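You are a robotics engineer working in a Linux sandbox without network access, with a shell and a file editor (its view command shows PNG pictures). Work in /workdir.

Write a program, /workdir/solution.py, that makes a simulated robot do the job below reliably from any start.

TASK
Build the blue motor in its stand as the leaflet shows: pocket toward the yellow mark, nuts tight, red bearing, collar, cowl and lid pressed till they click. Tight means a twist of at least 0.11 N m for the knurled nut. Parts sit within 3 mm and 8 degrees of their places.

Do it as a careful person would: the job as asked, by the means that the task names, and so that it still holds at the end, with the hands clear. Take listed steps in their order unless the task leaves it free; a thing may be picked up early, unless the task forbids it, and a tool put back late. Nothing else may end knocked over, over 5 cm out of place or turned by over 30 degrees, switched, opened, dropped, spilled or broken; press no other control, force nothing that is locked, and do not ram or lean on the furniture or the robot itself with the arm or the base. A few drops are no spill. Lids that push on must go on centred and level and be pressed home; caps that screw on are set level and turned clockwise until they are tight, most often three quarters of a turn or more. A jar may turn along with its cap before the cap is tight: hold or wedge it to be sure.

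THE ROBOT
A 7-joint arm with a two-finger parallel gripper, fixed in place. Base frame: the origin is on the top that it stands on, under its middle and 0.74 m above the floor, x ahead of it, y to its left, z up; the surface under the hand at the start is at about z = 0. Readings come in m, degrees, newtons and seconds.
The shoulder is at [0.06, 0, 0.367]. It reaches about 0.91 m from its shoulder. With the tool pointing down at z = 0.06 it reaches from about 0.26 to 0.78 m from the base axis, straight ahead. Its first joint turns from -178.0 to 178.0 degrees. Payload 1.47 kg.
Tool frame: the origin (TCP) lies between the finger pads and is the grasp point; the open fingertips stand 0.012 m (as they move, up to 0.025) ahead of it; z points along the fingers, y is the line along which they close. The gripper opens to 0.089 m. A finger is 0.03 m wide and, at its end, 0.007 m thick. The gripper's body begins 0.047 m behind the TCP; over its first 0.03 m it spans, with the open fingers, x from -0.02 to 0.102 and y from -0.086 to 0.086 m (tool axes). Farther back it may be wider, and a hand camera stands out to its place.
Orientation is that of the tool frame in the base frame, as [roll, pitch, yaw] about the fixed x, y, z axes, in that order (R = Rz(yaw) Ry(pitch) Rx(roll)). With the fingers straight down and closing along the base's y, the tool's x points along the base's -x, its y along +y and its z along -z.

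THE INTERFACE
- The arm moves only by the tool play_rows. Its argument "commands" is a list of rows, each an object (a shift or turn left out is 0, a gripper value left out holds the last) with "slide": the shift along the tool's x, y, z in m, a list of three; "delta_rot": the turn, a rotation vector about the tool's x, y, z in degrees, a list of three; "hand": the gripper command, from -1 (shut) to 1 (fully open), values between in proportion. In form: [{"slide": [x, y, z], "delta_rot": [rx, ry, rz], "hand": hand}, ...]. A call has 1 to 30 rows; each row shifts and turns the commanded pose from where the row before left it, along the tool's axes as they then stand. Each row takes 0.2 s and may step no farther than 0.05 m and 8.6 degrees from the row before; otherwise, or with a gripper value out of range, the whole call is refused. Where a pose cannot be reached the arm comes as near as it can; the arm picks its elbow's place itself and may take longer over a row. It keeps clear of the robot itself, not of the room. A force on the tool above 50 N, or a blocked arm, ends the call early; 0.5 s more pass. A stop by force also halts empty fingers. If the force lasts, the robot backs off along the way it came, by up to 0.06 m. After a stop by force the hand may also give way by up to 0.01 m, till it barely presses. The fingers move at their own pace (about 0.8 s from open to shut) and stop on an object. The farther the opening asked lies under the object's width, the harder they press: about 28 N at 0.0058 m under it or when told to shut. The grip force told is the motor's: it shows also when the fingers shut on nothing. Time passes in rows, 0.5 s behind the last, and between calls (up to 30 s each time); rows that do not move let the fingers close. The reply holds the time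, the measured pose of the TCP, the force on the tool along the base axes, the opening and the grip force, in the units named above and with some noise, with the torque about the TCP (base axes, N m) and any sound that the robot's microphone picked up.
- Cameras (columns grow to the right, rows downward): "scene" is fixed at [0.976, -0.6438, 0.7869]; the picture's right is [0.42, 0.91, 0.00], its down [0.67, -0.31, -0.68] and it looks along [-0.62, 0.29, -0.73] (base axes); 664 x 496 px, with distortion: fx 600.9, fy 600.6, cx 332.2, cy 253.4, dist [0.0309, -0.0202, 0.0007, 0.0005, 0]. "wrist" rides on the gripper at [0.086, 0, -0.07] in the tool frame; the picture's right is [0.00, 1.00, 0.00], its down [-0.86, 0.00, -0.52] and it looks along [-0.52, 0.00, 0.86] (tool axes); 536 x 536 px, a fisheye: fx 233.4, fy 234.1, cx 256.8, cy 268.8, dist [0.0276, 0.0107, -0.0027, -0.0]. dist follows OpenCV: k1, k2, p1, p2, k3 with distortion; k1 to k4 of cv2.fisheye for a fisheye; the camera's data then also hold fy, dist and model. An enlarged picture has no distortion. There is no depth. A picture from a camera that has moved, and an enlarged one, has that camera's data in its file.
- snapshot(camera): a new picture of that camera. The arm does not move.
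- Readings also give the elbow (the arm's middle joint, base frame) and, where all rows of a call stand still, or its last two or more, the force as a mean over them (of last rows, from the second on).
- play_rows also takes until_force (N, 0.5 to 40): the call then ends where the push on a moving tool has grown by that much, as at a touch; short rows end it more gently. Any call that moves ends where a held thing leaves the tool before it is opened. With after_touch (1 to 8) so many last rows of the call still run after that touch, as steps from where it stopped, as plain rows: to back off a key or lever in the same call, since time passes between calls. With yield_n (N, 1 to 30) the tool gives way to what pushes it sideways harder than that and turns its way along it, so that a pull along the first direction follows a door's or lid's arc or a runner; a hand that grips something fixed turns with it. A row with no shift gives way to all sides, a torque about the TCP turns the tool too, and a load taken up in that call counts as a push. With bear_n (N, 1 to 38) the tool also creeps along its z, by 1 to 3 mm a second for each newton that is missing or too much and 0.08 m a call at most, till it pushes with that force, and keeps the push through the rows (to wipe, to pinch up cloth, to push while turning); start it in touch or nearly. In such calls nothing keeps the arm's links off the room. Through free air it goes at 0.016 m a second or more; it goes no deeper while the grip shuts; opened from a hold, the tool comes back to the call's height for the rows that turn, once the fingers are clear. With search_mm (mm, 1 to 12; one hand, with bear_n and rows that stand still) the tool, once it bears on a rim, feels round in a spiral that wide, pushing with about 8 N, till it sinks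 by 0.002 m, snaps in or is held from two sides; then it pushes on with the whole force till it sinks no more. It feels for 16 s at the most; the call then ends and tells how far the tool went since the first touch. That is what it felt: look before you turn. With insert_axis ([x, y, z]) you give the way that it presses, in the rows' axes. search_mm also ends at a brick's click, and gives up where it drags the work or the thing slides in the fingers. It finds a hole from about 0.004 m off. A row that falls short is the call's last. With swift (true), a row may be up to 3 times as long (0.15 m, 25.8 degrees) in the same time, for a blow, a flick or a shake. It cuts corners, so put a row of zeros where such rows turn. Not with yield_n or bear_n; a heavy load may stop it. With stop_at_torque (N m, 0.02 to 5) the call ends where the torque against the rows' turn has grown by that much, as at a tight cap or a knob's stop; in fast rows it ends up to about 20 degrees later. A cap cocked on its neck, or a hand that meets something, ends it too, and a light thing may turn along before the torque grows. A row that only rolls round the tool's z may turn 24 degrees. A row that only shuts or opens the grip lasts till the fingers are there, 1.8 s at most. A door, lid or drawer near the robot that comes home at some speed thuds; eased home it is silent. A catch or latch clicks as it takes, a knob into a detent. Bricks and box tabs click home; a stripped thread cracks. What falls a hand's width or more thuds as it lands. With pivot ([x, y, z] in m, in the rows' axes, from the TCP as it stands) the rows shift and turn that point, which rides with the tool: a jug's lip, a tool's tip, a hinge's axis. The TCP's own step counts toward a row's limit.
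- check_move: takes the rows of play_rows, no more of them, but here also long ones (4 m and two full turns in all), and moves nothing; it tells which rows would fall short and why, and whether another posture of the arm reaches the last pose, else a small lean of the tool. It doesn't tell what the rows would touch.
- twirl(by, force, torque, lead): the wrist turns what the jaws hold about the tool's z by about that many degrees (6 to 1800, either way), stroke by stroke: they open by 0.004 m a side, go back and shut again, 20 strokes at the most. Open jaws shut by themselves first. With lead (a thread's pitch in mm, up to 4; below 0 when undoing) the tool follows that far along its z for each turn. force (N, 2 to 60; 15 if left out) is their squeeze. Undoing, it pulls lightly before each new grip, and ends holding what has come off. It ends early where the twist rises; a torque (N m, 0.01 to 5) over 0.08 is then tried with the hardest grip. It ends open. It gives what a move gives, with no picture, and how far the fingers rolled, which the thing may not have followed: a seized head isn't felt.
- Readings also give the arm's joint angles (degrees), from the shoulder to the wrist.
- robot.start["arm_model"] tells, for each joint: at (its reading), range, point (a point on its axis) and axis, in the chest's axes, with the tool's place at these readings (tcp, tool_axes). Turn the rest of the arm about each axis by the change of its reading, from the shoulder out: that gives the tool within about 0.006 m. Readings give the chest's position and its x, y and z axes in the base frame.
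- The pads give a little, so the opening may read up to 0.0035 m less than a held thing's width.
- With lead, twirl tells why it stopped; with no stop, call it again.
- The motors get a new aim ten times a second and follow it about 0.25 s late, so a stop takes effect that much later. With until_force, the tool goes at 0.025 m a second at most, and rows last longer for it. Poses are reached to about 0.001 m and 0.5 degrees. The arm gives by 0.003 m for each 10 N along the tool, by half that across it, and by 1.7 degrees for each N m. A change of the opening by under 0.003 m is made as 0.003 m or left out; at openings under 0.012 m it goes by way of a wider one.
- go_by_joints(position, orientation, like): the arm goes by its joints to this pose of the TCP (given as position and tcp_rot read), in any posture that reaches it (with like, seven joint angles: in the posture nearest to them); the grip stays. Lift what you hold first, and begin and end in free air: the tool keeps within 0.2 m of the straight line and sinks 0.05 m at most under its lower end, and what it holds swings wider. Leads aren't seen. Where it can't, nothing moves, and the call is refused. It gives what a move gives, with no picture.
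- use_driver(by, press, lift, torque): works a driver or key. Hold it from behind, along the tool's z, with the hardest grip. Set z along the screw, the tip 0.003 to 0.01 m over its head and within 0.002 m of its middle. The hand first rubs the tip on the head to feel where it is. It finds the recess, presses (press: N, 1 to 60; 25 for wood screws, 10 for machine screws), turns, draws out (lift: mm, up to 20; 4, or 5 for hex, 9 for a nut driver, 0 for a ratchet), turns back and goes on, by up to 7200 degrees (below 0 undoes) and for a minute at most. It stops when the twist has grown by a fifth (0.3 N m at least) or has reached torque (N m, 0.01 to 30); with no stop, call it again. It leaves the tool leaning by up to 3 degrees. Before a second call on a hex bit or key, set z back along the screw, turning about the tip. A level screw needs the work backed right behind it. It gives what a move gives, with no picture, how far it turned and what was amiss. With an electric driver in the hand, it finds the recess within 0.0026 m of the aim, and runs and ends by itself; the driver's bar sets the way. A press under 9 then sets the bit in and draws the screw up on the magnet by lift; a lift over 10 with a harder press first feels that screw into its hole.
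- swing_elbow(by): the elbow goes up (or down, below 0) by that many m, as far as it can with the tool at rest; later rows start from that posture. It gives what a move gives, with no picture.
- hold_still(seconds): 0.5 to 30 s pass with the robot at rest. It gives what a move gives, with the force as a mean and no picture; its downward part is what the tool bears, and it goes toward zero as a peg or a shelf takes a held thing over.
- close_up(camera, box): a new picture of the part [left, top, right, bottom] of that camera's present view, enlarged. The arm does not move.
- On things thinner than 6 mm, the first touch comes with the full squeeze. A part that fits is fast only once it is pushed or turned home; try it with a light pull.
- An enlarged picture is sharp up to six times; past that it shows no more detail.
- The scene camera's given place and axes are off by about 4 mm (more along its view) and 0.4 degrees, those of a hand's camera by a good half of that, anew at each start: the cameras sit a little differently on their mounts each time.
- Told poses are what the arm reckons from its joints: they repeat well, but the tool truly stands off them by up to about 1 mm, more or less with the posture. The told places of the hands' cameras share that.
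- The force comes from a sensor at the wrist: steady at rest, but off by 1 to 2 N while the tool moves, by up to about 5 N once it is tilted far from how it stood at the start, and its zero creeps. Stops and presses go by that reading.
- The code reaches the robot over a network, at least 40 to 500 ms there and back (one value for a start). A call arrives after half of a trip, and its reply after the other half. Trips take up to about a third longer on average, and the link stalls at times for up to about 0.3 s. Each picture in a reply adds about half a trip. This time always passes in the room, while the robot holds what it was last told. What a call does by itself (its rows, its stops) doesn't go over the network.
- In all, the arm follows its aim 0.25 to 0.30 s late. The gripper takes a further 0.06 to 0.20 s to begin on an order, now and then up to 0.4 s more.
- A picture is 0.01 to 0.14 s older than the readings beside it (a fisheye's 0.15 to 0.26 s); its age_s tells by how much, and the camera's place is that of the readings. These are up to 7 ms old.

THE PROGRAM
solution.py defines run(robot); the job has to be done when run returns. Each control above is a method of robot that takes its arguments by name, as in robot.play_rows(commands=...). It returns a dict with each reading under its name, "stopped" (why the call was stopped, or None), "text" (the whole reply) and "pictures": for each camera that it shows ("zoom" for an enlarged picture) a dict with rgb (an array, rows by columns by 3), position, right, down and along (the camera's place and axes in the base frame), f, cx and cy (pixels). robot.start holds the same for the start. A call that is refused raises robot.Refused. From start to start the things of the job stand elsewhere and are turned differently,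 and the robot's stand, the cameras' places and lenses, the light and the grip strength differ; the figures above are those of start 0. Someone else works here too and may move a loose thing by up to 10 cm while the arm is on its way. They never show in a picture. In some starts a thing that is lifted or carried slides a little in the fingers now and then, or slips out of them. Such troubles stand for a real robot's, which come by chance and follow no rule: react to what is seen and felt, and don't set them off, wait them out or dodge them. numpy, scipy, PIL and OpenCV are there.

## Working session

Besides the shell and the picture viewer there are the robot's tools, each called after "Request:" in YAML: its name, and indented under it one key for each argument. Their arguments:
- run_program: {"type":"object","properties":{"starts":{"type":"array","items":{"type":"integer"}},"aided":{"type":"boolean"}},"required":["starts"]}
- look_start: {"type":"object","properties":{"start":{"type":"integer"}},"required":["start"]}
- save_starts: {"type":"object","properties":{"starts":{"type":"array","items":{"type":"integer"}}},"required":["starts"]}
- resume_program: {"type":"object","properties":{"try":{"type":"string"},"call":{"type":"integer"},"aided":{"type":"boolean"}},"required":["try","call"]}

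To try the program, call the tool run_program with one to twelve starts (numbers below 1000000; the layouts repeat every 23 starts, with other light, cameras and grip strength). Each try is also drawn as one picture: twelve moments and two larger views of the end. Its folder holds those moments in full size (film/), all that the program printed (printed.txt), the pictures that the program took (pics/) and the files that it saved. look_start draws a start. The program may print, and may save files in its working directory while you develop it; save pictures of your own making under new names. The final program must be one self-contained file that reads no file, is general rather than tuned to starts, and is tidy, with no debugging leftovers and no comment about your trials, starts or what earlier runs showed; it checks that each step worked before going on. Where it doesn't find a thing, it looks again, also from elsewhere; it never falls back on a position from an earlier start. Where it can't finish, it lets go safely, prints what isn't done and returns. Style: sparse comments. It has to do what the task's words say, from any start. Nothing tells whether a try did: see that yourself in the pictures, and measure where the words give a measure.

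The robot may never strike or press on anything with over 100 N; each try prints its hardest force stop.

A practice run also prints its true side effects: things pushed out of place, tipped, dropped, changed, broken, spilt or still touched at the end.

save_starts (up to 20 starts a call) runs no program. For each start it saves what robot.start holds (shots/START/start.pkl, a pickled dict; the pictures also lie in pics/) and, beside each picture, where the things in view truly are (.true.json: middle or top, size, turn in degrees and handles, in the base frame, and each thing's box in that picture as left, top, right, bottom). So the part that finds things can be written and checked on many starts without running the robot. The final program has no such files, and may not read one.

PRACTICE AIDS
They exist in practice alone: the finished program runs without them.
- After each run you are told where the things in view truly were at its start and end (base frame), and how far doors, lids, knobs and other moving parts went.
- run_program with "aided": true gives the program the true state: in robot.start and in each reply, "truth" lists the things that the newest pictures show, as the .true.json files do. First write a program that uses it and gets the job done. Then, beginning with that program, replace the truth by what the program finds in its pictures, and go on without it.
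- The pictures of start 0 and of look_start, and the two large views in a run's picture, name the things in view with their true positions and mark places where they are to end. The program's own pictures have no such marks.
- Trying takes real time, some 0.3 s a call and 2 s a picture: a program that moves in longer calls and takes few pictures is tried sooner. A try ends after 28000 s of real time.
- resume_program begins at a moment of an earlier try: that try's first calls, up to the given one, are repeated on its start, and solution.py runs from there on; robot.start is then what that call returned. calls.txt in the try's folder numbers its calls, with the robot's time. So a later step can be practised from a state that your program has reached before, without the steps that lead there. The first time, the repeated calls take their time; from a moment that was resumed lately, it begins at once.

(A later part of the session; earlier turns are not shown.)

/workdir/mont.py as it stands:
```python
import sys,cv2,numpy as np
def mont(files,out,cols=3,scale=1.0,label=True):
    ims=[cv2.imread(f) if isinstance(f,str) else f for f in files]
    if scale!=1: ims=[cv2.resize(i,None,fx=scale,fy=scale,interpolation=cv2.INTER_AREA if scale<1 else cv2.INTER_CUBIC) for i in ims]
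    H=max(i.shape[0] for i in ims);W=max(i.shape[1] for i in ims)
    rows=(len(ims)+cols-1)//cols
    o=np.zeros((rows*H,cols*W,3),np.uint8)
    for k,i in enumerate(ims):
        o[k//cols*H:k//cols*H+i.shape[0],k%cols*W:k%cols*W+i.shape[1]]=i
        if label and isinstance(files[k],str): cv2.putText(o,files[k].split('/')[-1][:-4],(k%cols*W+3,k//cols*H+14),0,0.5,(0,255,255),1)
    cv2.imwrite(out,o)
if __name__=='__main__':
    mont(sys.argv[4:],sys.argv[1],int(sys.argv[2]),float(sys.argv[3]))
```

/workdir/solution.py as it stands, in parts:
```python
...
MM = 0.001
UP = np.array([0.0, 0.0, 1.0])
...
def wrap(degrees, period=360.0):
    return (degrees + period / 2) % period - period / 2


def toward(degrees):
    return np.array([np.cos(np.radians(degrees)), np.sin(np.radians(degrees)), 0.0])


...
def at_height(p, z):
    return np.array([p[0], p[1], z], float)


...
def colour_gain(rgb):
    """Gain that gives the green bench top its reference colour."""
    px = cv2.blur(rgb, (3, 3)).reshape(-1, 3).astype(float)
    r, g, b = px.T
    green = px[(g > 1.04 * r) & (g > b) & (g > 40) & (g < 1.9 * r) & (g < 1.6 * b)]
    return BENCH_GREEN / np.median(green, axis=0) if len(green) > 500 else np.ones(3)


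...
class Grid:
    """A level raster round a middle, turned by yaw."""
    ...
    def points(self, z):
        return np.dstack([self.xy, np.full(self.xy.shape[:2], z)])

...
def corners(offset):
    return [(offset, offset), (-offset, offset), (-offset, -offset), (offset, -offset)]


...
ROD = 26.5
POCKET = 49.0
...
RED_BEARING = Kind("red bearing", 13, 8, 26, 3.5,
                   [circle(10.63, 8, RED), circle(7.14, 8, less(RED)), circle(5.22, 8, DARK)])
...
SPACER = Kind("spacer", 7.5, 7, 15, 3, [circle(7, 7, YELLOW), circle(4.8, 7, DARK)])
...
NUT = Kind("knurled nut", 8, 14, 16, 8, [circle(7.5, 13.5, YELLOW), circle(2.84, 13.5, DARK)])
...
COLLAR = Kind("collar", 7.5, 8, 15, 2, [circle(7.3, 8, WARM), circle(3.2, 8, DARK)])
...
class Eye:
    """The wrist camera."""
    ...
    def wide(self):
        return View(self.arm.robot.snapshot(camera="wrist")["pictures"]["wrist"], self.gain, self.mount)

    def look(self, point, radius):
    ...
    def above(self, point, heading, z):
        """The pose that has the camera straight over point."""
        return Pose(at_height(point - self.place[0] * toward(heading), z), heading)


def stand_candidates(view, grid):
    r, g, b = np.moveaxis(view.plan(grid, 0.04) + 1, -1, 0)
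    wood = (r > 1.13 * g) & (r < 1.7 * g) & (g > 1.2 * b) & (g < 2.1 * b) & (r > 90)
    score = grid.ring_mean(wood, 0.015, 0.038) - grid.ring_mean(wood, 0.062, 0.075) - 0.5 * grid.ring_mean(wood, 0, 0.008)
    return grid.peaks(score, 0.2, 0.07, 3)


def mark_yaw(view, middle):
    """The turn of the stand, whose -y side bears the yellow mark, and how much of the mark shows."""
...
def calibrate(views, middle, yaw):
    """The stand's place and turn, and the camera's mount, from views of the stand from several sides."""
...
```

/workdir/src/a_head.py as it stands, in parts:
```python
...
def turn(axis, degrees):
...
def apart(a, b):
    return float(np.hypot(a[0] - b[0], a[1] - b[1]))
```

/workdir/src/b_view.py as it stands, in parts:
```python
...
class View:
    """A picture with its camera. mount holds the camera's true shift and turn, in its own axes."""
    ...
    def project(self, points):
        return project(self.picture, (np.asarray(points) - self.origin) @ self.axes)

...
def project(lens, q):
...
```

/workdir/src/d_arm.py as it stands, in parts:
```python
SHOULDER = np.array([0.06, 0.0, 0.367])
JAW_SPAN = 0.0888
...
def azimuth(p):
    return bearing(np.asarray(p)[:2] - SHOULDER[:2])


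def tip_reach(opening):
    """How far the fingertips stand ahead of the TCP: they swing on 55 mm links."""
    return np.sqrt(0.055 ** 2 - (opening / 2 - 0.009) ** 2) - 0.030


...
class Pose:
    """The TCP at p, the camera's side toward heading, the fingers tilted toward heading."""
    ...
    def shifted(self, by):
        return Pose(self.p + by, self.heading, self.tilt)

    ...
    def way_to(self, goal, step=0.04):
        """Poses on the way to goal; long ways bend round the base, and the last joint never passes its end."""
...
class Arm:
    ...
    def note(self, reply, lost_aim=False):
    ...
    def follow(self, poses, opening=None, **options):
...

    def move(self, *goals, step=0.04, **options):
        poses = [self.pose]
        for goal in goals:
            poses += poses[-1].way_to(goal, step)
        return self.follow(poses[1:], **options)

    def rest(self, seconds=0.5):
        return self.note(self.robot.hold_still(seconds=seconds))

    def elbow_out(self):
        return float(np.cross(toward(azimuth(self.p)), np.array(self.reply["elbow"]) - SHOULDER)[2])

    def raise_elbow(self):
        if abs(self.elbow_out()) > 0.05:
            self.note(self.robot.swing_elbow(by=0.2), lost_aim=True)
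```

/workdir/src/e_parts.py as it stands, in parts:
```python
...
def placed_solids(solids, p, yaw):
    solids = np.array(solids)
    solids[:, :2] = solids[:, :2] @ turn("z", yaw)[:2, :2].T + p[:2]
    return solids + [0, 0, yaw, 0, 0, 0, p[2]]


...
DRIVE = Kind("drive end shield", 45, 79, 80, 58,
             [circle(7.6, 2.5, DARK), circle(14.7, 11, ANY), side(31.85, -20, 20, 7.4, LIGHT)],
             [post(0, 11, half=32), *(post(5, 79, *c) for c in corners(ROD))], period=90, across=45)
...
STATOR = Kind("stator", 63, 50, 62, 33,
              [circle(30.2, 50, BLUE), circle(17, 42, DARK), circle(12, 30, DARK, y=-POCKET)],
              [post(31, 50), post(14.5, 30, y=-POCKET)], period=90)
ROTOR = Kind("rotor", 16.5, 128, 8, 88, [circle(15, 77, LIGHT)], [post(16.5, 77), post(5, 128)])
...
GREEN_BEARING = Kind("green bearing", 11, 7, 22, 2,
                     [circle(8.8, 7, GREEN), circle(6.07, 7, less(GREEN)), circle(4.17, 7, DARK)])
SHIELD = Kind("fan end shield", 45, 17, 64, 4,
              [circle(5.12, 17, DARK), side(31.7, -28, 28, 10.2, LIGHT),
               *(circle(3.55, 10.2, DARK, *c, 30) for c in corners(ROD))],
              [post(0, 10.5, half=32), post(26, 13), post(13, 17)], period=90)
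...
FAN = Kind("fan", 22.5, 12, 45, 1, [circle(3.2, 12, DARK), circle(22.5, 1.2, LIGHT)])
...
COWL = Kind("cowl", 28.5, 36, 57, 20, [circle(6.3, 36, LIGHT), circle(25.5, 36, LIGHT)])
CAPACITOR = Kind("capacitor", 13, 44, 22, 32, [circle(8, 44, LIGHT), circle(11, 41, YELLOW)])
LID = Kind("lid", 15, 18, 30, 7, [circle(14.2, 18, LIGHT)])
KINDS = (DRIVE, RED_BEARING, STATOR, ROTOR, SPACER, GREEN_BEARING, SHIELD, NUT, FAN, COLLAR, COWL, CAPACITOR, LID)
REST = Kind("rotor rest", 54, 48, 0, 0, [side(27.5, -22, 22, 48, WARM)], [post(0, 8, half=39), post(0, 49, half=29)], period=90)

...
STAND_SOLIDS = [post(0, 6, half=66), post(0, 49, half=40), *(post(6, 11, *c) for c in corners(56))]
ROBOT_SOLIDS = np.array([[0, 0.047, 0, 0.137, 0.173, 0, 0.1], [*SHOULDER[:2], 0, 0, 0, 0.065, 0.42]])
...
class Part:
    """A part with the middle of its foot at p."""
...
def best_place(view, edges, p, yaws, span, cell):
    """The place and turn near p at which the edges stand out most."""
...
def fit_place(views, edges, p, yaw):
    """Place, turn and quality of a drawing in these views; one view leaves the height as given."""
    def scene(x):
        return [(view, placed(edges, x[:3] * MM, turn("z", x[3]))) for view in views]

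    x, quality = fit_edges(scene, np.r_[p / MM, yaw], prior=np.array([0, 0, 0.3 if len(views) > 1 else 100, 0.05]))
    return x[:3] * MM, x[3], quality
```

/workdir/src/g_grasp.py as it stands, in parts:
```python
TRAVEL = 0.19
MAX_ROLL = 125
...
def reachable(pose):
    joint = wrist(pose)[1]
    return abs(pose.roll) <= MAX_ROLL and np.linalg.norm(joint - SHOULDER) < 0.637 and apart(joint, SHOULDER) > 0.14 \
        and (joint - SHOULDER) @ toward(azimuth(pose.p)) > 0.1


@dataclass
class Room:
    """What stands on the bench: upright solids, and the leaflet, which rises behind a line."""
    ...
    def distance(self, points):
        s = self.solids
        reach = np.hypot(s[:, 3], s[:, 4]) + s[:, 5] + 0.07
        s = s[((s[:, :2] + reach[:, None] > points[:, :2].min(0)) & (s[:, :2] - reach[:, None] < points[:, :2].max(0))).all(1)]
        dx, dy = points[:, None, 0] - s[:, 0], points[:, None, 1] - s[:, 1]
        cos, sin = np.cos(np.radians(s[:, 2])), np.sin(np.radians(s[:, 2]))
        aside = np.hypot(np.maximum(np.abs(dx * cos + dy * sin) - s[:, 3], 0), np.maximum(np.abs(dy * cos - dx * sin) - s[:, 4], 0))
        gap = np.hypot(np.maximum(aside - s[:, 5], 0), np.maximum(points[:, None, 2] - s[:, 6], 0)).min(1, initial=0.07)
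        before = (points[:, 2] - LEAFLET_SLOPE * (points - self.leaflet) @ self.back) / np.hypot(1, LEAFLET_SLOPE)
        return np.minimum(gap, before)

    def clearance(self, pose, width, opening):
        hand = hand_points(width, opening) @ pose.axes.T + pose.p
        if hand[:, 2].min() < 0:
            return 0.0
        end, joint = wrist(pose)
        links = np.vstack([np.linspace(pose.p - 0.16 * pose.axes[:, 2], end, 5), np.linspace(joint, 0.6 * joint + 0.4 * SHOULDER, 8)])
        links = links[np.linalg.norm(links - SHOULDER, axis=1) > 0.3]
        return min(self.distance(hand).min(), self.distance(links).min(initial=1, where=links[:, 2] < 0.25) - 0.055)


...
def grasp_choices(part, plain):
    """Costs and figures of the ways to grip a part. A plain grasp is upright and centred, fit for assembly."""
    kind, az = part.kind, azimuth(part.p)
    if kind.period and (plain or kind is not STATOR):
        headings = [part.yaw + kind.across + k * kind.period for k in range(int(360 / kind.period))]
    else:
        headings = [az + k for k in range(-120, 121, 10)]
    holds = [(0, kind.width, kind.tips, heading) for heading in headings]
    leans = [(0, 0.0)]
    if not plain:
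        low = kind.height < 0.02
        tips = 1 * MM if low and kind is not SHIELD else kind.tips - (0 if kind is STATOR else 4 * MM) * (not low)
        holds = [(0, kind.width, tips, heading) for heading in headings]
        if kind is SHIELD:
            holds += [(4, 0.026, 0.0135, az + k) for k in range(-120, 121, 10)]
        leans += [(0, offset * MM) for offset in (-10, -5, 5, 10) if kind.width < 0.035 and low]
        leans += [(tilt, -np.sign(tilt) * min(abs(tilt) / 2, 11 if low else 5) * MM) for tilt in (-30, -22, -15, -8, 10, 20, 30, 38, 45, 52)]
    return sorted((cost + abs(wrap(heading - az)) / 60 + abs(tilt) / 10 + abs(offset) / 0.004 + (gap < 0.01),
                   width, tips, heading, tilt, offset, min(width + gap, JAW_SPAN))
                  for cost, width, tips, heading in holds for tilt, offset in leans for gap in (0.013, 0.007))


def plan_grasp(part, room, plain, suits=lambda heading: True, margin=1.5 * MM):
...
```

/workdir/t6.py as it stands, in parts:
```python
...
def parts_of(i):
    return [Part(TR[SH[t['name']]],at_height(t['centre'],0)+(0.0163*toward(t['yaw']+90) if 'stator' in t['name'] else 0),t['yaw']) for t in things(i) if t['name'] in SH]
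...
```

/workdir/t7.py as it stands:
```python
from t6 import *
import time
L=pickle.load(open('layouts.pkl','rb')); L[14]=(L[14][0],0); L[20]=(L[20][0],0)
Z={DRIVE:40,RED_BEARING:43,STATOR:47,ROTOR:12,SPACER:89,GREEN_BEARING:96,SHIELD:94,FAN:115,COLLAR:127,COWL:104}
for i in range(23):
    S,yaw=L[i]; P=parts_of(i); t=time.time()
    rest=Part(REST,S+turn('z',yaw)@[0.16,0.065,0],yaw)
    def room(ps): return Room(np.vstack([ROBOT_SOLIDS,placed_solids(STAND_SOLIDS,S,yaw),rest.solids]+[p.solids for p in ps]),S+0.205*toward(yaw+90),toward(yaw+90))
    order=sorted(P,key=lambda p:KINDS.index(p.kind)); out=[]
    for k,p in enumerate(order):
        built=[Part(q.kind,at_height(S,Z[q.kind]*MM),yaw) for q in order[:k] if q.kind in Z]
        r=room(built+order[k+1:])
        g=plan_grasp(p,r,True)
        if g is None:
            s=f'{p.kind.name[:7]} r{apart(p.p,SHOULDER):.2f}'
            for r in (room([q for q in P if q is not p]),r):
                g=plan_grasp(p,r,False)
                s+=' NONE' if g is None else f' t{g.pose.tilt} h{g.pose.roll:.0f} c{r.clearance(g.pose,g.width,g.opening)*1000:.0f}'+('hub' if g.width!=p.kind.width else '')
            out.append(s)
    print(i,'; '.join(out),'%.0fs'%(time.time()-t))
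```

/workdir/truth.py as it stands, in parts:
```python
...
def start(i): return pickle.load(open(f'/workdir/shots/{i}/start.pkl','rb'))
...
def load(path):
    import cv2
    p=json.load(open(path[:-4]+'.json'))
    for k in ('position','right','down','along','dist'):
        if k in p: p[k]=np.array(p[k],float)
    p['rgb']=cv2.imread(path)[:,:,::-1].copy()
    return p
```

```bash
cd /workdir && python3 - <<'EOF'
s=open('src/g_grasp.py').read()
a=s.index('        links = links[np.linalg'); b=s.index('@dataclass\nclass Grasp')
s=s[:a]+'''        links = links[links[:, 2] < 0.22]
        return min(self.distance(hand).min(), self.distance(links).min() - 0.055 if len(links) else 1.0)


'''+s[b:]
s=s.replace("min(1, initial=0.07)","min(1, initial=0.08)").replace("s[:, 5] + 0.07","s[:, 5] + 0.08")
open('src/g_grasp.py','w').write(s)
EOF
python3 t7.py
```

```text
0 stator r0.18 t-8 h0 c8 t-8 h0 c19; fan end r0.73 t10 h30 c15 t10 h30 c25; collar r0.31 NONE NONE 4s
1 fan r0.71 t10 h0 c25 t10 h0 c25; collar r0.47 t0 h-69 c8 t0 h-69 c4; cowl r0.78 t20 h0 c25 t20 h0 c25 2s
2 drive e r0.21 t-8 h-24 c80 t-8 h-24 c80; spacer r0.49 t-22 h80 c2 NONE; green b r0.74 t10 h10 c10 t10 h10 c10; fan end r0.83 t52 h-25 c8 t38 h0 c25hub; fan r0.75 t20 h0 c25 t20 h0 c25; collar r0.73 t10 h0 c8 t10 h0 c25 4s
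3 stator r0.20 t-8 h0 c25 t-8 h0 c25; knurled r0.80 t30 h0 c25 t30 h0 c25 0s
4 rotor r0.85 t45 h0 c80 t45 h0 c80; spacer r0.72 t10 h0 c25 t10 h0 c25; fan end r0.75 t20 h-40 c25 t20 h-40 c25; knurled r0.47 NONE NONE; collar r0.79 t30 h0 c25 t30 h0 c25 3s
5 green b r0.73 t10 h0 c25 t10 h0 c25; fan end r0.76 t20 h26 c25 t20 h26 c25; collar r0.38 NONE NONE; cowl r0.82 t38 h0 c25 t38 h0 c25 5s
6 red bea r0.20 t38 h91 c8 t-8 h0 c22; stator r0.13 t-22 h-20 c2 t-22 h-20 c2; rotor r0.20 t-8 h0 c34 t-8 h0 c34; spacer r0.32 t0 h-82 c8 t0 h98 c3; knurled r0.19 t10 h120 c2 t-8 h0 c10; fan r0.77 t20 h0 c25 t20 h0 c25; cowl r0.73 t10 h0 c25 t10 h0 c25 4s
7 red bea r0.34 t0 h30 c11 t0 h0 c6; stator r0.20 t-8 h0 c25 t-8 h0 c25; green b r0.80 t30 h0 c25 t30 h0 c25; fan end r0.72 t10 h-20 c25 t10 h-20 c25; knurled r0.42 NONE NONE; collar r0.73 t10 h0 c25 t10 h0 c25 7s
8 knurled r0.48 t0 h-109 c5 t0 h-109 c5; cowl r0.79 t30 h0 c25 t30 h0 c25 2s
9 stator r0.42 t0 h0 c25 t0 h0 c25; green b r0.45 t0 h-79 c4 t0 h-79 c4; fan end r0.76 t20 h-16 c25 t20 h-16 c25; knurled r0.48 t0 h-50 c5 t0 h-59 c7; fan r0.77 t20 h0 c25 t20 h0 c25 7s
10 fan end r0.80 t30 h13 c25 t30 h13 c25; knurled r0.42 NONE t45 h-101 c2; fan r0.78 t20 h0 c25 t20 h0 c25 5s
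11 drive e r0.21 t-8 h39 c72 t-8 h39 c72; fan r0.71 t10 h0 c25 t10 h0 c25; cowl r0.84 t52 h-20 c17 t52 h0 c13; capacit r0.45 t0 h40 c8 t-8 h-120 c7 1s
12 rotor r0.78 t20 h0 c54 t20 h0 c54; fan r0.76 t20 h10 c10 t20 h10 c10; cowl r0.75 t20 h0 c22 t20 h0 c25 0s
13 red bea r0.16 t-15 h0 c25 t-15 h0 c25; stator r0.20 t-8 h0 c25 t-8 h0 c25; knurled r0.51 t0 h20 c3 NONE; knurled r0.77 t20 h-30 c9 t20 h-30 c9; collar r0.50 t0 h-59 c8 t0 h-39 c2; cowl r0.75 t20 h0 c7 t20 h0 c25 8s
14 stator r0.20 t-8 h0 c25 t-8 h0 c25; cowl r0.81 t30 h0 c25 t30 h0 c25; capacit r0.13 t-22 h0 c25 t-22 h0 c25 0s
15 spacer r0.55 t0 h-39 c6 t0 h-49 c5; fan r0.36 t0 h30 c11 t30 h40 c10; collar r0.73 t10 h0 c25 t10 h0 c25; cowl r0.81 t30 h0 c25 t30 h0 c25 4s
16 drive e r0.21 t-8 h-32 c67 t-8 h-32 c67; spacer r0.35 t0 h21 c5 t38 h30 c3; collar r0.37 t0 h41 c9 t0 h31 c6 6s
17 fan end r0.73 t10 h44 c25 t10 h44 c25; fan r0.82 t38 h0 c17 t38 h0 c17; cowl r0.73 t10 h0 c25 t10 h0 c25 0s
18 red bea r0.25 t-8 h-10 c3 t-8 h-10 c3; fan end r0.78 t30 h12 c14 t30 h12 c14; collar r0.71 t0 h0 c25 t0 h0 c25 2s
19 rotor r0.82 t30 h0 c63 t30 h0 c63; knurled r0.73 t10 h0 c25 t10 h0 c25; collar r0.73 t10 h0 c20 t10 h0 c25; cowl r0.84 t52 h20 c13 NONE 0s
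20 red bea r0.44 NONE NONE; stator r0.14 t-22 h0 c25 t-22 h0 c25; rotor r0.78 t20 h0 c80 t20 h0 c80; green b r0.82 t38 h0 c12 t38 h0 c25; fan r0.78 t30 h0 c14 t30 h0 c25 3s
21 spacer r0.54 t0 h0 c10 t0 h-10 c7; fan r0.74 t10 h0 c19 t10 h0 c19; cowl r0.77 t20 h0 c25 t20 h0 c25 1s
22 red bea r0.17 t-15 h-10 c11 t-15 h-10 c11; rotor r0.72 t10 h0 c80 t10 h0 c80; knurled r0.53 t0 h0 c5 t-30 h0 c2; fan r0.75 t20 h-40 c7 t20 h0 c25; collar r0.71 t10 h0 c25 t10 h0 c25; cowl r0.79 t30 h0 c18 t30 h0 c25 5s
```

```bash
cd /workdir && cat > t8.py <<'EOF'
from t6 import *
L=pickle.load(open('layouts.pkl','rb')); L[14]=(L[14][0],0); L[20]=(L[20][0],0)
ims=[]
for i,k,r in ((0,COLLAR,.31),(4,NUT,.47),(5,COLLAR,.38),(7,NUT,.42),(20,RED_BEARING,.44),(10,NUT,.42),(2,SPACER,.49),(13,NUT,.51)):
    S,yaw=L[i]; p=min([p for p in parts_of(i) if p.kind is k],key=lambda p:abs(apart(p.p,SHOULDER)-r)+apart(p.p,S)*0.1)
    print(i,k.name,(p.p-S)@turn('z',yaw)*1000)
    pic=start(i)['pictures']['scene']; v=View(pic,np.ones(3)); u=v.project(p.p).astype(int)
    im=cv2.copyMakeBorder(pic['rgb'],50,50,50,50,0)[u[1]:u[1]+100,u[0]:u[0]+100,::-1]; ims.append(cv2.resize(im,None,fx=3,fy=3,interpolation=cv2.INTER_CUBIC))
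mont(ims,'v/a.png',4)
EOF
python3 t8.py
```

```text
0 collar [-71.  61.   0.]
4 knurled nut [-31.82  198.697   0.   ]
5 collar [-68. -12.   0.]
7 knurled nut [-12. -71.   0.]
20 red bearing [-37. 202.   0.]
10 knurled nut [10.607 72.832  0.   ]
2 spacer [  6. -74.   0.]
13 knurled nut [ 76. -42.   0.]
```

View /workdir/v/a.png

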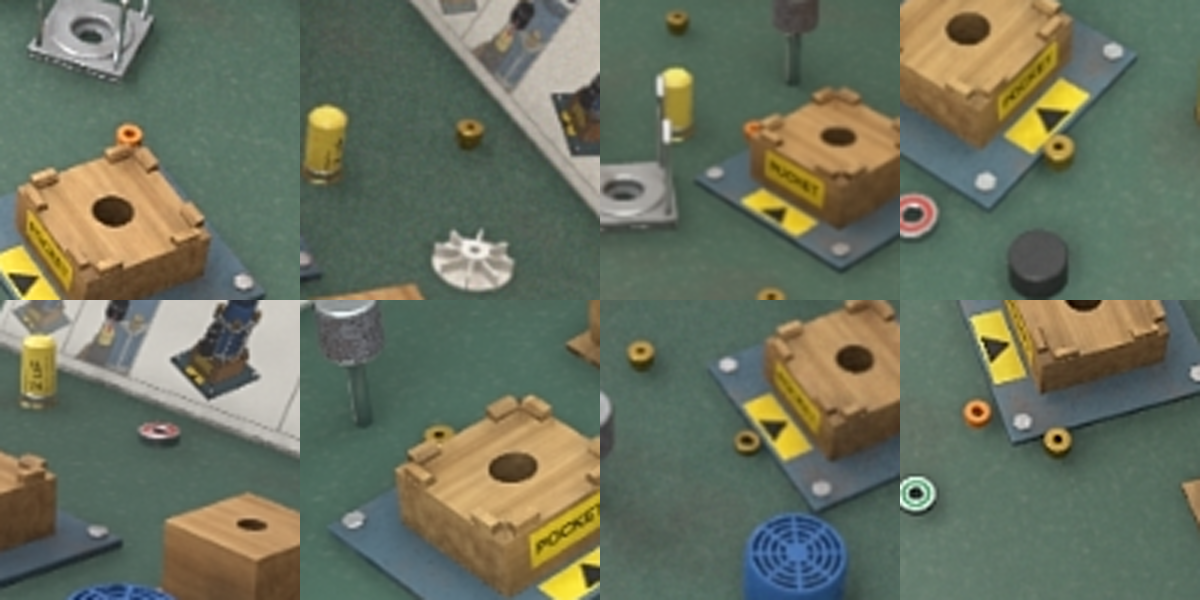

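```bash
cd /workdir && python3 - <<'EOF'
s=open('src/g_grasp.py').read()
a=s.index('    holds = [(0, kind.width, kind.tips'); b=s.index('    return sorted((cost')
s=s[:a]+'''    holds = [(0, kind.width, kind.tips, heading) for heading in headings]
    leans = [(0, 0.0)]
    if not plain:
        low = kind.height < 0.02
        if low and kind is not SHIELD:
            holds = [(cost, kind.width, tips, heading) for cost, tips in ((0, MM), (2, kind.height - 5 * MM)) for heading in headings]
        if kind is SHIELD:
            holds += [(4, 0.026, 0.0135, az + k) for k in range(-120, 121, 10)]
        if low and kind.width < 0.035:
            leans += [(0, offset * MM) for offset in (-12, -9, -5, 5, 9, 12)]
        leans += [(tilt, -np.sign(tilt) * min(abs(tilt) / 2, 11 if low else 5) * MM) for tilt in (-30, -22, -15, -8, 10, 20, 30, 38, 45, 52)]
'''+s[b:]
s=s.replace("abs(offset) / 0.004 + (gap < 0.01),","abs(offset) / 0.004 + (gap < 0.01),")
s=s.replace("for tilt, offset in leans for gap in (0.013, 0.007))","for tilt, offset in leans for gap in (0.013, 0.007)\n                  if not (tilt and cost == 2))")
open('src/g_grasp.py','w').write(s)
s=open('src/d_arm.py').read()
s+='''
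    def grip(self, opening):
        return self.note(self.robot.play_rows(commands=[{"hand": float(np.clip(2 * opening / JAW_SPAN - 1, -1, 1))}]))

    def bear(self, force, seconds, **options):
        """Pushes straight down with that force."""
        rows = [{"slide": [0, 0, 0]}] * round(seconds / 0.2)
        return self.note(self.robot.play_rows(commands=rows, bear_n=force, **options), lost_aim=True)
'''
open('src/d_arm.py','w').write(s)
EOF
cat > src/i_bench.py <<'EOF'
class Trouble(Exception):
    pass


@dataclass
class Held:
    """A part in the hand: its foot in the tool frame, and its turn against the hand's heading."""
    kind: Kind
    foot: np.ndarray
    yaw: float
    grasp: Grasp
    opening: float


class Bench:
    """Knows what stands where, and picks up and sets down loose parts."""

    def __init__(self, robot):
        self.arm = Arm(robot)
        self.eye = Eye(self.arm)
        self.loose, self.built, self.fixtures = [], [], []
        self.held = None

    def room(self, without=None, extra=()):
        parts = [part for part in (*self.loose, *self.built, *self.fixtures, *extra) if part is not without]
        solids = np.vstack([ROBOT_SOLIDS, placed_solids(STAND_SOLIDS, self.stand, self.yaw), *(part.solids for part in parts)])
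        return Room(solids, self.leaflet, toward(self.yaw + 90))

    def go(self, *poses, **options):
        if not self.arm.move(*poses, **options):
            raise Trouble(f"the arm was stopped: {self.arm.reply['stopped']}")

    def travel(self, goal):
        """Up, across and down to goal."""
        arm = self.arm
        z = TRAVEL + (max(0.0, -(arm.axes @ self.held.foot)[2] - 0.03) if self.held else 0.0)
        self.go(arm.pose.at(max(z, arm.p[2])), goal.at(max(z, goal.p[2])))
        arm.raise_elbow()
        if goal.p[2] < z:
            self.go(goal)

    def find_stand(self):
        arm, eye = self.arm, self.eye
        grid = Grid([0.45, 0], 0.5, 0.75, 2 * MM)
        found = [c for picture in arm.robot.start["pictures"].values()
                 for c in stand_candidates(View(picture, colour_gain(picture["rgb"])), grid)]
        middle = at_height(max(found, key=lambda c: c[0])[1], 0)
        az = azimuth(middle)
        top = eye.above(middle, az, 0.36)
        arm.raise_elbow()
        self.go(arm.pose.at(0.36), Pose(top.p, az + np.clip(arm.pose.roll, -120, 120)), top)
        arm.raise_elbow()
        arm.rest()
        eye.gain = colour_gain(eye.wide().picture["rgb"])
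        view = eye.look(at_height(middle, 0.04), 0.13)
        middle = at_height(stand_candidates(view, Grid(middle, 0.09, 0.09, MM))[0][1], 0)
        yaw, _ = mark_yaw(view, middle)
        views = []
        for roll, over in ((-100, True), (-100, False), (0, False), (0, True), (100, True), (100, False)):
            self.go(eye.above(middle, az + roll, 0.175) if over else Pose(at_height(middle, 0.175), az + roll))
            arm.raise_elbow()
            arm.rest()
            views.append(eye.look(at_height(middle, 0.02), 0.08))
        self.stand, self.yaw, eye.mount, quality = calibrate(views, middle, yaw)
        if quality < 0.5:
            raise Trouble("the stand could not be measured")

    def viewpoint(self, p):
        az, r = azimuth(p), apart(p, SHOULDER)
        if r > 0.33:
            return Pose(at_height(SHOULDER + np.clip(r - 0.085, 0.3, 0.68) * toward(az), TRAVEL), az)
        aside = -60 if toward(az + 90) @ toward(self.yaw + 90) > 0 else 60
        return Pose(at_height(SHOULDER + 0.29 * toward(az), TRAVEL), az + aside)

    def look_at(self, part, spare=0.0):
        self.arm.rest()
        return self.eye.look(part.p + 0.6 * part.kind.height * UP, 1.2 * part.kind.radius + spare + 0.2 * part.kind.height)

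    def measure(self, part):
        """Looks at a part from above and corrects its place; gives the view, or None if it is not there."""
        self.travel(self.viewpoint(part.p))
        view = self.look_at(part, 0.01)
        edges = part.kind.edges
        yaws = part.yaw + np.arange(-9, 10, 3) if part.kind.period else [0.0]
        p, yaw, quality = fit_place([view], edges, *best_place(view, edges, part.p, yaws, 6 * MM, 0.75 * MM))
        if quality < 0.3:
            return None
        part.p, part.yaw = at_height(p, 0), yaw
        return view

    def lift(self, part, grasp, first_view):
        """Grips a part; False if it has moved or was missed."""
        arm, kind = self.arm, part.kind
        self.travel(grasp.pose.shifted((kind.height - kind.tips + 0.03) * UP))
        arm.grip(grasp.opening)
        view = self.look_at(part)
        if fit_place([view], kind.edges, part.p, part.yaw)[2] < 0.25:
            return False
        p, yaw, _ = fit_place([first_view, view], kind.edges, part.p, part.yaw)
        pose = grasp.pose.shifted(at_height(p - part.p, 0))
        part.p = at_height(p, 0)
        self.go(pose.shifted(0.008 * UP), step=0.015)
        if not arm.move(pose, step=0.003, until_force=8):
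            return False
        arm.grip(0)
        arm.rest()
        if abs(arm.opening - grasp.width) > 0.0045:
            arm.grip(grasp.opening)
            return False
        self.held = Held(kind, (part.p - arm.p) @ arm.axes * [1, 0, 1], part.yaw - arm.pose.heading, grasp, arm.opening)
        self.loose.remove(part)
        return True

    def holding_at(self, foot, heading):
        """The pose that brings the held part's foot to this place."""
        tilt = self.held.grasp.pose.tilt
        return Pose(foot - Pose(foot, heading, tilt).axes @ self.held.foot, heading, tilt)

    @property
    def foot(self):
        return self.arm.p + self.arm.axes @ self.held.foot

    def let_go(self, gap=0.008):
        arm, held = self.arm, self.held
        part = Part(held.kind, self.foot, arm.pose.heading + held.yaw)
        arm.grip(held.opening + gap)
        self.held = None
        self.go(arm.pose.shifted((held.kind.height - held.kind.tips + 0.005) * UP), step=0.01)
        return part

    def free_spot(self, part, grasp):
        """A bare place near a part where this grasp can set it down and a plain one can take it up later."""
        kind = part.kind
        room = self.room(part, [Part(MOTOR, self.stand, self.yaw)])
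        spots = Grid(self.stand, 0.3, 0.18, 0.015, self.yaw).points(0).reshape(-1, 3)
        radius = np.linalg.norm(spots[:, :2] - SHOULDER[:2], axis=1)
        gap = np.minimum(room.distance(spots + MM * UP) - kind.radius, 0.035)
        good = (radius > 0.3) & (radius < 0.64) & (gap > 0.015) & (np.linalg.norm(spots - self.stand, axis=1) > 0.12)
        spots, cost = spots[good], (np.linalg.norm(spots - part.p, axis=1) - 15 * gap)[good]
        for spot in spots[np.argsort(cost)][:60]:
            spin = azimuth(spot) - azimuth(part.p)
            pose = Pose(spot + turn("z", spin) @ (grasp.pose.p - part.p), grasp.pose.heading + spin, grasp.pose.tilt)
            there = Part(kind, spot, part.yaw + spin)
            if self.bare(spot, kind.radius + 0.015) and reachable(pose) \
                    and self.room(part).clearance(pose, grasp.width, grasp.opening) > 0.008 \
                    and plan_grasp(there, room, True, self.suits(there), 0.008):
                return spot, pose.heading
        return None

    def suits(self, part):
        """The stator has to be held so that the last joint can turn its pocket to the mark."""
        return lambda heading: part.kind is not STATOR or abs(wrap(self.yaw + heading - part.yaw - azimuth(self.stand))) < MAX_ROLL

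    def set_down(self, spot, heading):
        arm = self.arm
        self.travel(self.holding_at(spot + 0.012 * UP, heading))
        arm.move(self.holding_at(spot - 0.001 * UP, heading), step=0.0012, until_force=3)
        part = self.let_go()
        part.p[2] = 0
        self.loose.append(part)

    def fetch(self, part, view):
        """Brings a part that is too far, too near or hemmed in to a free spot."""
        grasp = plan_grasp(part, self.room(part), False)
        spot = grasp and self.free_spot(part, grasp)
        if spot and self.lift(part, grasp, view):
            self.set_down(*spot)

    def take(self, kind):
        for _ in range(6):
            part = min((part for part in self.loose if part.kind is kind), key=lambda part: apart(part.p, self.stand))
            view = self.measure(part)
            if view is None:
                raise Trouble(f"{kind.name} not seen")
            grasp = plan_grasp(part, self.room(part), True, self.suits(part))
            if grasp is None:
                self.fetch(part, view)
            elif self.lift(part, grasp, view):
                return
        raise Trouble(f"the {kind.name} could not be picked up")

    def bare(self, p, radius):
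        return True

    def gather(self):
        """Fetches early what the growing motor or the arm's reach would put out of a plain grasp."""
        for part in sorted(self.loose, key=lambda part: KINDS.index(part.kind)):
            motor = [Part(MOTOR, self.stand, self.yaw)] * (part.kind is not DRIVE)
            later = Bench.__new__(Bench)
            later.__dict__.update(self.__dict__, loose=[p for p in self.loose if KINDS.index(p.kind) >= KINDS.index(part.kind)])
            if not plan_grasp(part, later.room(part, motor), True, self.suits(part), 0.003):
                view = self.measure(part)
                if view is not None:
                    self.fetch(part, view)
EOF
sed -i 's/^REST = Kind/MOTOR = Kind("motor", 64, 145, 0, 0, [circle(1, 0, ANY)], [post(3, 120, half=32), post(29, 146), post(15, 100, y=-POCKET)])\nREST = Kind/' src/e_parts.py
cat > exp1.py <<'EOF'
import pickle,os,time
np.set_printoptions(precision=1,suppress=True,linewidth=200)
TR={'drive end shield':DRIVE,'blue motor stator':STATOR,'cage rotor':ROTOR,'bearing spacer':SPACER,'green sealed bearing':GREEN_BEARING,'fan end shield':SHIELD,'cooling fan':FAN,'little yellow capacitor':CAPACITOR,'red sealed bearing':RED_BEARING,'knurled nut':NUT,'fan collar':COLLAR,'blue fan cowl':COWL,'pocket lid':LID}
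ALL=KINDS+(REST,)
class Proxy:
    def __init__(s,r): s.r=r; s.n=0; s.start=r.start; s.Refused=r.Refused; s.last=None
    def __getattr__(s,k):
        f=getattr(s.r,k)
        def g(**a):
            s.n+=1; s.last=f(**a); return s.last
        return g
def extra(r):
    return ' | '.join(l for l in r['text'].split('\n') if not l.startswith(('time','position','tcp_rot','ft_force','moment','grip_','joint','elbow','chest','truth')))[:400]
class X(Bench):
    def rel(s,p): return (np.array(p)-s.stand)@turn('z',s.yaw)*1000
    def say(s,tag):
        a=s.arm; r=a.reply
        print(f'[{s.R.n}] {tag}:',*(('foot',s.rel(s.foot)) if s.held else ('tips',s.rel(a.p-tip_reach(a.opening)*UP))),'w %.1f'%(a.opening*1000),extra(r))
    def setup(s):
        s.find_stand(); s.h0=azimuth(s.stand)+wrap(s.yaw-azimuth(s.stand),90)
        s.leaflet=s.stand+0.215*toward(s.yaw+90); s.fixtures=[Part(REST,s.stand+turn('z',s.yaw)@[0.16,0.065,0],s.yaw)]
    def lift(s,part,g,v):
        p0=part.p.copy(); ok=Bench.lift(s,part,g,v); print(f'[{s.R.n}] lift',part.kind.name,ok,g.plain,'tilt',g.pose.tilt,'roll %.0f'%g.pose.roll,'w %.1f'%(s.arm.opening*1000),(part.p-p0)*1000,s.held and s.held.foot*1000,s.arm.reply['stopped'] or '')
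        return ok
    def at(s,x,y,z): return s.stand+turn('z',s.yaw)@np.array([x,y,z])*MM
    def put(s,x,y,z,h,force=8,t=4):
        a,e=s.arm,s.eye; k=s.held.kind
        s.travel(s.holding_at(s.at(x,y,z+12),h)); a.rest()
        e.look(s.foot+k.height*0.5*UP,max(0.03,k.radius*1.1))
        a.move(s.holding_at(s.at(x,y,z),h),step=0.005); s.say('above')
        a.bear(force,t,yield_n=3); s.say('borne')
    def drop(s): s.built.append(s.let_go())
    def check(s,name):
        a,e=s.arm,s.eye
        s.travel(e.above(s.stand,s.h0,0.2)); a.rest(); e.look(at_height(s.stand,0.08),0.065)
        for t in s.R.last['truth']:
            if apart(t['centre'],s.stand)<0.07 and TR.get(t['name']) is name: print('   truth',t['name'],s.rel(t['centre']),t['foot_top_z'],t['tilt'],t['yaw'])
    def press(s,z,w,force,x=0,y=0,h=None):
        a=s.arm; h=s.h0 if h is None else h
        a.grip(w); s.travel(Pose(s.at(x,y,z+4)+tip_reach(w)*UP,h))
        for f in force: a.bear(f,2,yield_n=3); s.say('press %d'%f)
    def sq(s,across=0):
        az=azimuth(s.stand); return az+wrap(s.yaw-s.held.yaw-az,90)
    def drive(s): s.take(DRIVE); s.put(0,0,51,s.sq()); s.drop(); s.check(DRIVE)
    def red(s): s.take(RED_BEARING); s.put(0,0,54,s.h0); s.drop(); s.check(RED_BEARING); s.press(56,0,(5,15,25,35)); s.check(RED_BEARING)
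    def stator(s): s.take(STATOR); s.put(0,0,55,s.yaw-s.held.yaw); s.drop(); s.check(STATOR)
    def rotor(s): s.take(ROTOR); s.put(0,0,54,s.h0,t=6); s.drop(); s.check(ROTOR)
    def spacer(s): s.take(SPACER); s.put(0,0,146,s.h0,force=5,t=6); s.drop(); s.check(SPACER)
    def green(s): s.take(GREEN_BEARING); s.put(0,0,146,s.h0,force=5,t=6); s.drop(); s.check(GREEN_BEARING)
    def shield(s): s.take(SHIELD); s.put(0,0,146,s.sq(),t=6); s.drop(); s.check(SHIELD)
STEPS='setup gather drive red stator rotor spacer green shield'.split()
RESUME=None
def run(robot):
    R=Proxy(robot); first=0
    pk=lambda L:[(ALL.index(p.kind),p.p,p.yaw) for p in L]
    if RESUME:
        s=X.__new__(X); s.__dict__.update(pickle.load(open(RESUME,'rb'))); first=s.i; R.n=s.n; s.held=None
        for k in ('loose','built','fixtures'): setattr(s,k,[Part(ALL[i],p,y) for i,p,y in getattr(s,k)])
        s.arm=Arm(R); s.arm.aim=s.aim; s.eye=Eye.__new__(Eye); s.eye.__dict__.update(s.eyed); s.eye.arm=s.arm
    else:
        s=X(R)
        s.loose=[Part(TR[t['name']],at_height(t['centre'],0)+(0.0163*toward(t['yaw']+90) if 'stator' in t['name'] else 0),t['yaw']) for t in robot.start['truth'] if t['name'] in TR]
    s.R=R
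    for i in range(first,len(STEPS)):
        getattr(s,STEPS[i])()
        d={k:getattr(s,k) for k in ('stand','yaw','h0','leaflet')}
        d.update(i=i+1,n=R.n,aim=s.arm.aim,loose=pk(s.loose),built=pk(s.built),fixtures=pk(s.fixtures),eyed={k:v for k,v in s.eye.__dict__.items() if k!='arm'})
        pickle.dump(d,open(f'after_{STEPS[i]}_{R.n}.pkl','wb'))
EOF
cat src/[a-y]_*.py exp1.py > solution.py; python3 -c "import solution"
```

```text
(no output)
```

Request:
run_program:
  starts: [16]
  aided: true

```text
start 16: the program ran to its end; ended at 413 s after 264 calls; force stops 0; side effects: none; picture: runs/013_start16/film.png
truly, at the start (base frame, m): drive end shield middle [0.272, -0.028, 0.04], turned -84.0 degrees; blue motor stator middle [0.118, -0.222, 0.025], turned -173.0 degrees; cage rotor middle [0.592, 0.019, 0.064], turned -143.0 degrees; bearing spacer middle [0.376, -0.14, 0.004], turned -94.0 degrees; green sealed bearing middle [0.509, 0.035, 0.004], turned 16.0 degrees; fan end shield middle [0.584, -0.224, 0.009], turned -65.0 degrees; cooling fan middle [0.385, -0.014, 0.006], turned 167.0 degrees; little yellow capacitor middle [0.527, -0.063, 0.022], turned 73.0 degrees; red sealed bearing middle [0.322, -0.177, 0.004], turned 131.0 degrees; knurled nut middle [0.299, -0.228, 0.007], turned -62.0 degrees; knurled nut middle [0.324, -0.284, 0.007], turned -35.0 degrees; knurled nut middle [0.479, -0.252, 0.007], turned -70.0 degrees; knurled nut middle [0.658, -0.179, 0.007], turned 84.0 degrees; fan collar middle [0.375, -0.196, 0.004], turned 49.0 degrees; blue fan cowl middle [0.7, -0.253, 0.018], turned -134.0 degrees; pocket lid middle [0.202, -0.189, 0.009], turned 86.0 degrees
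truly, at the end (base frame, m): drive end shield middle [0.45, -0.124, 0.08], turned -90.0 degrees; blue motor stator middle [0.448, -0.141, 0.074], turned -5.0 degrees; cage rotor middle [0.45, -0.124, 0.074], turned -145.0 degrees; green sealed bearing middle [0.45, -0.124, 0.101], turned 12.0 degrees; fan end shield middle [0.45, -0.124, 0.105], turned 0.0 degrees; cooling fan middle [0.385, -0.014, 0.006], turned 167.0 degrees; little yellow capacitor middle [0.527, -0.063, 0.022], turned 73.0 degrees; knurled nut middle [0.299, -0.228, 0.007], turned -62.0 degrees; knurled nut middle [0.324, -0.284, 0.007], turned -35.0 degrees; knurled nut middle [0.479, -0.252, 0.007], turned -70.0 degrees; knurled nut middle [0.658, -0.179, 0.007], turned 84.0 degrees; fan collar middle [0.421, -0.288, 0.004], turned 43.0 degrees; blue fan cowl middle [0.7, -0.253, 0.018], turned -134.0 degrees; pocket lid middle [0.202, -0.189, 0.009], turned 86.0 degrees; rotor rest middle [0.61, -0.065, 0.024], turned 0.0 degrees; leaflet middle [0.525, 0.197, 0.133], turned -9.0 degrees
ar True False tilt 0 roll 51 w 14.8 [ 0.1 -0.2  0. ] [11.6 -0.  26.8] 
[85] lift drive end shield True True tilt 0 roll -33 w 79.7 [ 0.1 -0.3  0. ] [-0.6  0.  75. ] 
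[90] above: foot [-0.  -0.3 51.8] w 79.7 
[91] borne: foot [ 0.1 -0.5 39.9] w 79.7 mean force: [-1.85, 0.92, 5.25]
   truth drive end shield [ 0.4 -1.4 80. ] [0.04, 0.119] 0 -90.0
[108] lift red bearing True True tilt 0 roll 0 w 25.6 [0.1 0.2 0. ] [ 1.5 -0.  25.2] 
[113] above: foot [-1.7  0.2 52.1] w 25.6 
[114] borne: foot [-0.9 -0.2 52.1] w 25.6 mean force: [-2.0, -0.31, 7.59]
   truth red sealed bearing [ 0.4 -1.4 51. ] [0.042, 0.06] 16 168.0
[123] press 5: tips [-1.1  0.1 53.4] w 0.0 mean force: [-0.79, -0.42, 4.23]
[124] press 15: tips [-1.3  0.1 53.3] w 0.0 mean force: [-3.0, 0.42, 13.94]
[125] press 25: tips [-1.2  0.1 52.4] w 0.0 mean force: [-3.21, 0.77, 23.78] | heard: snap
[126] press 35: tips [-1.3  0.1 52.3] w 0.0 mean force: [-3.09, 0.59, 33.97]
   truth red sealed bearing [-0.6 -1.4 48. ] [0.044, 0.052] 0 166.0
[138] lift stator False True tilt 0 roll -5 w 74.8 [0. 0. 0.] None 
[147] lift stator False True tilt 0 roll -3 w 74.8 [0. 0. 0.] None 
[160] lift stator True True tilt 0 roll -3 w 61.6 [0.3 0.8 0. ] [ 0.5 -0.  53.2] 
[165] above: foot [-0.2  0.2 55.3] w 61.6 
[166] borne: foot [-0.   0.2 49.2] w 61.6 mean force: [-1.49, -0.12, 1.85]
   truth blue motor stator [ -1.7 -16.4  74. ] [0.049, 0.099] 0 -5.0
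[184] lift rotor True True tilt 0 roll 0 w 7.6 [ 0.2 -0.   0. ] [ -0.6  -0.  113.7] 
[189] above: foot [ 0.2  0.3 55.1] w 7.6 
[190] borne: foot [ 0.6 -0.6 10. ] w 7.6 mean force: [-1.06, -0.34, 2.36]
   truth cage rotor [ 0.4 -0.4 74. ] [0.01, 0.138] 0 -146.0
[207] lift spacer True True tilt 0 roll 0 w 14.8 [-0.1 -0.1  0. ] [ 0.3  0.  25.5] 
[212] above: foot [ -0.4   0.4 142.1] w 14.8 
[213] borne: foot [ 0.5  0.2 93.1] w 14.8 mean force: [0.23, -0.49, 1.05]
   truth bearing spacer [ 0.4 -0.4 94. ] [0.09, 0.097] 0 -66.0
[230] lift green bearing True True tilt 0 roll 0 w 21.6 [ 0.  -0.1  0. ] [ 0.5  0.  25.4] 
[235] above: foot [ -1.1   0.3 142.7] w 21.6 
[236] borne: foot [ 0.3  0.  97.1] w 21.6 mean force: [0.31, -0.43, 1.32]
   truth green sealed bearing [  0.4  -0.4 101. ] [0.097, 0.104] 0 12.0
[253] lift fan end shield True True tilt 0 roll -42 w 64.0 [-0.1  0.   0. ] [ 0.8 -0.  21.4] 
[258] above: foot [ -1.1   0.6 143.2] w 64.0 
[259] borne: foot [-0.3  0.1 95.8] w 64.0 mean force: [-0.44, 0.45, 3.26]
   truth fan end shield [  0.4  -0.4 105. ] [0.096, 0.113] 0 0.0
```

```bash
cd /workdir && ls runs/013_start16/*.pkl && python3 - <<'EOF'
s=open('src/d_arm.py').read()
old=s[s.index('    def move(self'):s.index('    def rest(self')]
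new='''    def move(self, *goals, step=0.04, **options):
        poses = [self.pose]
        for goal in goals:
            poses += poses[-1].way_to(goal, step)
        return self.follow(poses[1:], **options)

    def settle(self):
        """In free air the reading tells where the robot's own aim lies, to within its steps."""
        p, axes = self.aim
        twist = Rotation.from_matrix(axes.T @ self.axes).as_rotvec()
        shift = self.p - p
        self.aim = (p + shift * (1.0 if np.linalg.norm(shift) > 1.2 * MM else 0.3),
                    axes @ Rotation.from_rotvec(twist * (1.0 if np.linalg.norm(twist) > 0.012 else 0.3)).as_matrix())

'''
s=s.replace(old,new)
open('src/d_arm.py','w').write(s)
s=open('src/i_bench.py').read()
s=s.replace('''            raise Trouble(f"the arm was stopped: {self.arm.reply['stopped']}")
''','''            raise Trouble(f"the arm was stopped: {self.arm.reply['stopped']}")
        self.arm.settle()
''')
open('src/i_bench.py','w').write(s)
s=open('exp1.py').read()
s=s.replace("STEPS='setup gather drive red stator rotor spacer green shield'.split()",'''    def nut(s,i):
        a=s.arm; x,y=corners(ROD)[i]
        s.take(NUT); s.put(x,y,123,s.h0,force=4,t=3)
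        for k in range(5):
            r=a.note(s.R.twirl(by=1800,lead=0.8,torque=0.15,force=15),lost_aim=True); s.say('twirl'); print('    ',r['joint angles'][6],r['moment'],r['time'])
            if r['stopped'] or a.opening>0.018: break
        s.drop(); s.check(NUT)
    def nut0(s): s.nut(0)
    def nut1(s): s.nut(1)
    def nut2(s): s.nut(2)
    def nut3(s): s.nut(3)
    def fan(s): s.take(FAN); s.put(0,0,142,s.h0,force=5); s.drop(); s.check(FAN)
    def collar(s):
        s.take(COLLAR); s.put(0,0,142,s.h0,force=5)
        for f in (15,25,35): s.arm.bear(f,2,yield_n=3); s.say('press %d'%f)
        s.drop(); s.check(COLLAR)
    def cowl(s):
        s.take(COWL); s.put(0,0,142,s.h0,force=5); s.drop(); s.check(COWL); s.press(148,0,(5,15,25,35)); s.check(COWL)
    def cap(s): s.take(CAPACITOR); s.put(0,-POCKET,84,s.yaw-90,force=5); s.drop(); s.check(CAPACITOR)
    def lid(s): s.take(LID); s.put(0,-POCKET,100,s.yaw-90,force=5); s.drop(); s.check(LID)
STEPS='setup gather drive red stator rotor spacer green shield nut0'.split()''').replace("RESUME=None","RESUME='/workdir/runs/013_start16/after_shield_264.pkl'")
open('exp1.py','w').write(s)
EOF
cat src/[a-y]_*.py exp1.py > solution.py; python3 -c "import solution"
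```

```text
runs/013_start16/after_drive_96.pkl
runs/013_start16/after_gather_73.pkl
runs/013_start16/after_green_241.pkl
runs/013_start16/after_red_129.pkl
runs/013_start16/after_rotor_195.pkl
runs/013_start16/after_setup_22.pkl
runs/013_start16/after_shield_264.pkl
runs/013_start16/after_spacer_218.pkl
runs/013_start16/after_stator_171.pkl
```

Request:
resume_program:
  try: "runs/013_start16"
  call: 264
  aided: true

```text
start 16: the program ran to its end; ended at 511 s after 25 calls; force stops 0; side effects: none; picture: runs/014_start16/film.png
truly, at the start (base frame, m): drive end shield middle [0.272, -0.028, 0.04], turned -84.0 degrees; blue motor stator middle [0.118, -0.222, 0.025], turned -173.0 degrees; cage rotor middle [0.592, 0.019, 0.064], turned -143.0 degrees; bearing spacer middle [0.376, -0.14, 0.004], turned -94.0 degrees; green sealed bearing middle [0.509, 0.035, 0.004], turned 16.0 degrees; fan end shield middle [0.584, -0.224, 0.009], turned -65.0 degrees; cooling fan middle [0.385, -0.014, 0.006], turned 167.0 degrees; little yellow capacitor middle [0.527, -0.063, 0.022], turned 73.0 degrees; red sealed bearing middle [0.322, -0.177, 0.004], turned 131.0 degrees; knurled nut middle [0.299, -0.228, 0.007], turned -62.0 degrees; knurled nut middle [0.324, -0.284, 0.007], turned -35.0 degrees; knurled nut middle [0.479, -0.252, 0.007], turned -70.0 degrees; knurled nut middle [0.658, -0.179, 0.007], turned 84.0 degrees; fan collar middle [0.375, -0.196, 0.004], turned 49.0 degrees; blue fan cowl middle [0.7, -0.253, 0.018], turned -134.0 degrees; pocket lid middle [0.202, -0.189, 0.009], turned 86.0 degrees
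truly, at the end (base frame, m): drive end shield middle [0.45, -0.125, 0.08], turned -91.0 degrees; blue motor stator middle [0.449, -0.141, 0.074], turned -5.0 degrees; cage rotor middle [0.451, -0.125, 0.074], turned -146.0 degrees; bearing spacer middle [0.451, -0.125, 0.094], turned -67.0 degrees; green sealed bearing middle [0.451, -0.124, 0.101], turned 12.0 degrees; fan end shield middle [0.451, -0.124, 0.105], turned -1.0 degrees; cooling fan middle [0.385, -0.014, 0.006], turned 167.0 degrees; little yellow capacitor middle [0.527, -0.063, 0.022], turned 73.0 degrees; knurled nut middle [0.299, -0.228, 0.007], turned -62.0 degrees; knurled nut middle [0.324, -0.284, 0.007], turned -35.0 degrees; knurled nut middle [0.477, -0.098, 0.117], turned -25.0 degrees; knurled nut middle [0.658, -0.179, 0.007], turned 84.0 degrees; fan collar middle [0.421, -0.288, 0.004], turned 43.0 degrees; blue fan cowl middle [0.7, -0.253, 0.018], turned -134.0 degrees; pocket lid middle [0.202, -0.189, 0.009], turned 86.0 degrees; rotor rest middle [0.61, -0.065, 0.024], turned 0.0 degrees
[276] lift knurled nut True True tilt 0 roll 0 w 16.0 [-0. -0.  0.] [ 0.5 -0.  32.8] 
[281] above: foot [ 26.3  26.3 122.6] w 16.0 
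[282] borne: foot [ 26.3  26.2 115.8] w 16.0 mean force: [-1.02, -0.15, 2.4]
[283] twirl: foot [ 26.6  24.5 112.1] w 24.8 mean force: [0.55, 0.12, -1.04] | fingers rolled: 1070.0 | strokes: 7
     148.3 [0.0, 0.04, 0.01] 500.7
   truth knurled nut [ 27.4  25.6 117. ] [0.11, 0.124] 0 -25.0
```

```bash
cd /workdir && tail -12 runs/014_start16/calls.txt; cd runs/014_start16/pics; python3 ../../../mont.py ../../../v/a.png 3 0.8 $(ls *zoom.png | tail -3); cd ../../013_start16/pics;  python3 ../../../mont.py ../../../v/b.png 6 0.5 $(ls *zoom.png | tail -36)
```

```text
278 433.0 s play_rows
279 434.3 s hold_still
280 434.4 s close_up
281 435.8 s play_rows
282 439.5 s play_rows
283 500.7 s twirl
284 501.6 s play_rows
285 502.7 s play_rows
286 508.0 s play_rows
287 509.3 s swing_elbow
288 510.5 s hold_still
289 510.7 s close_up
```

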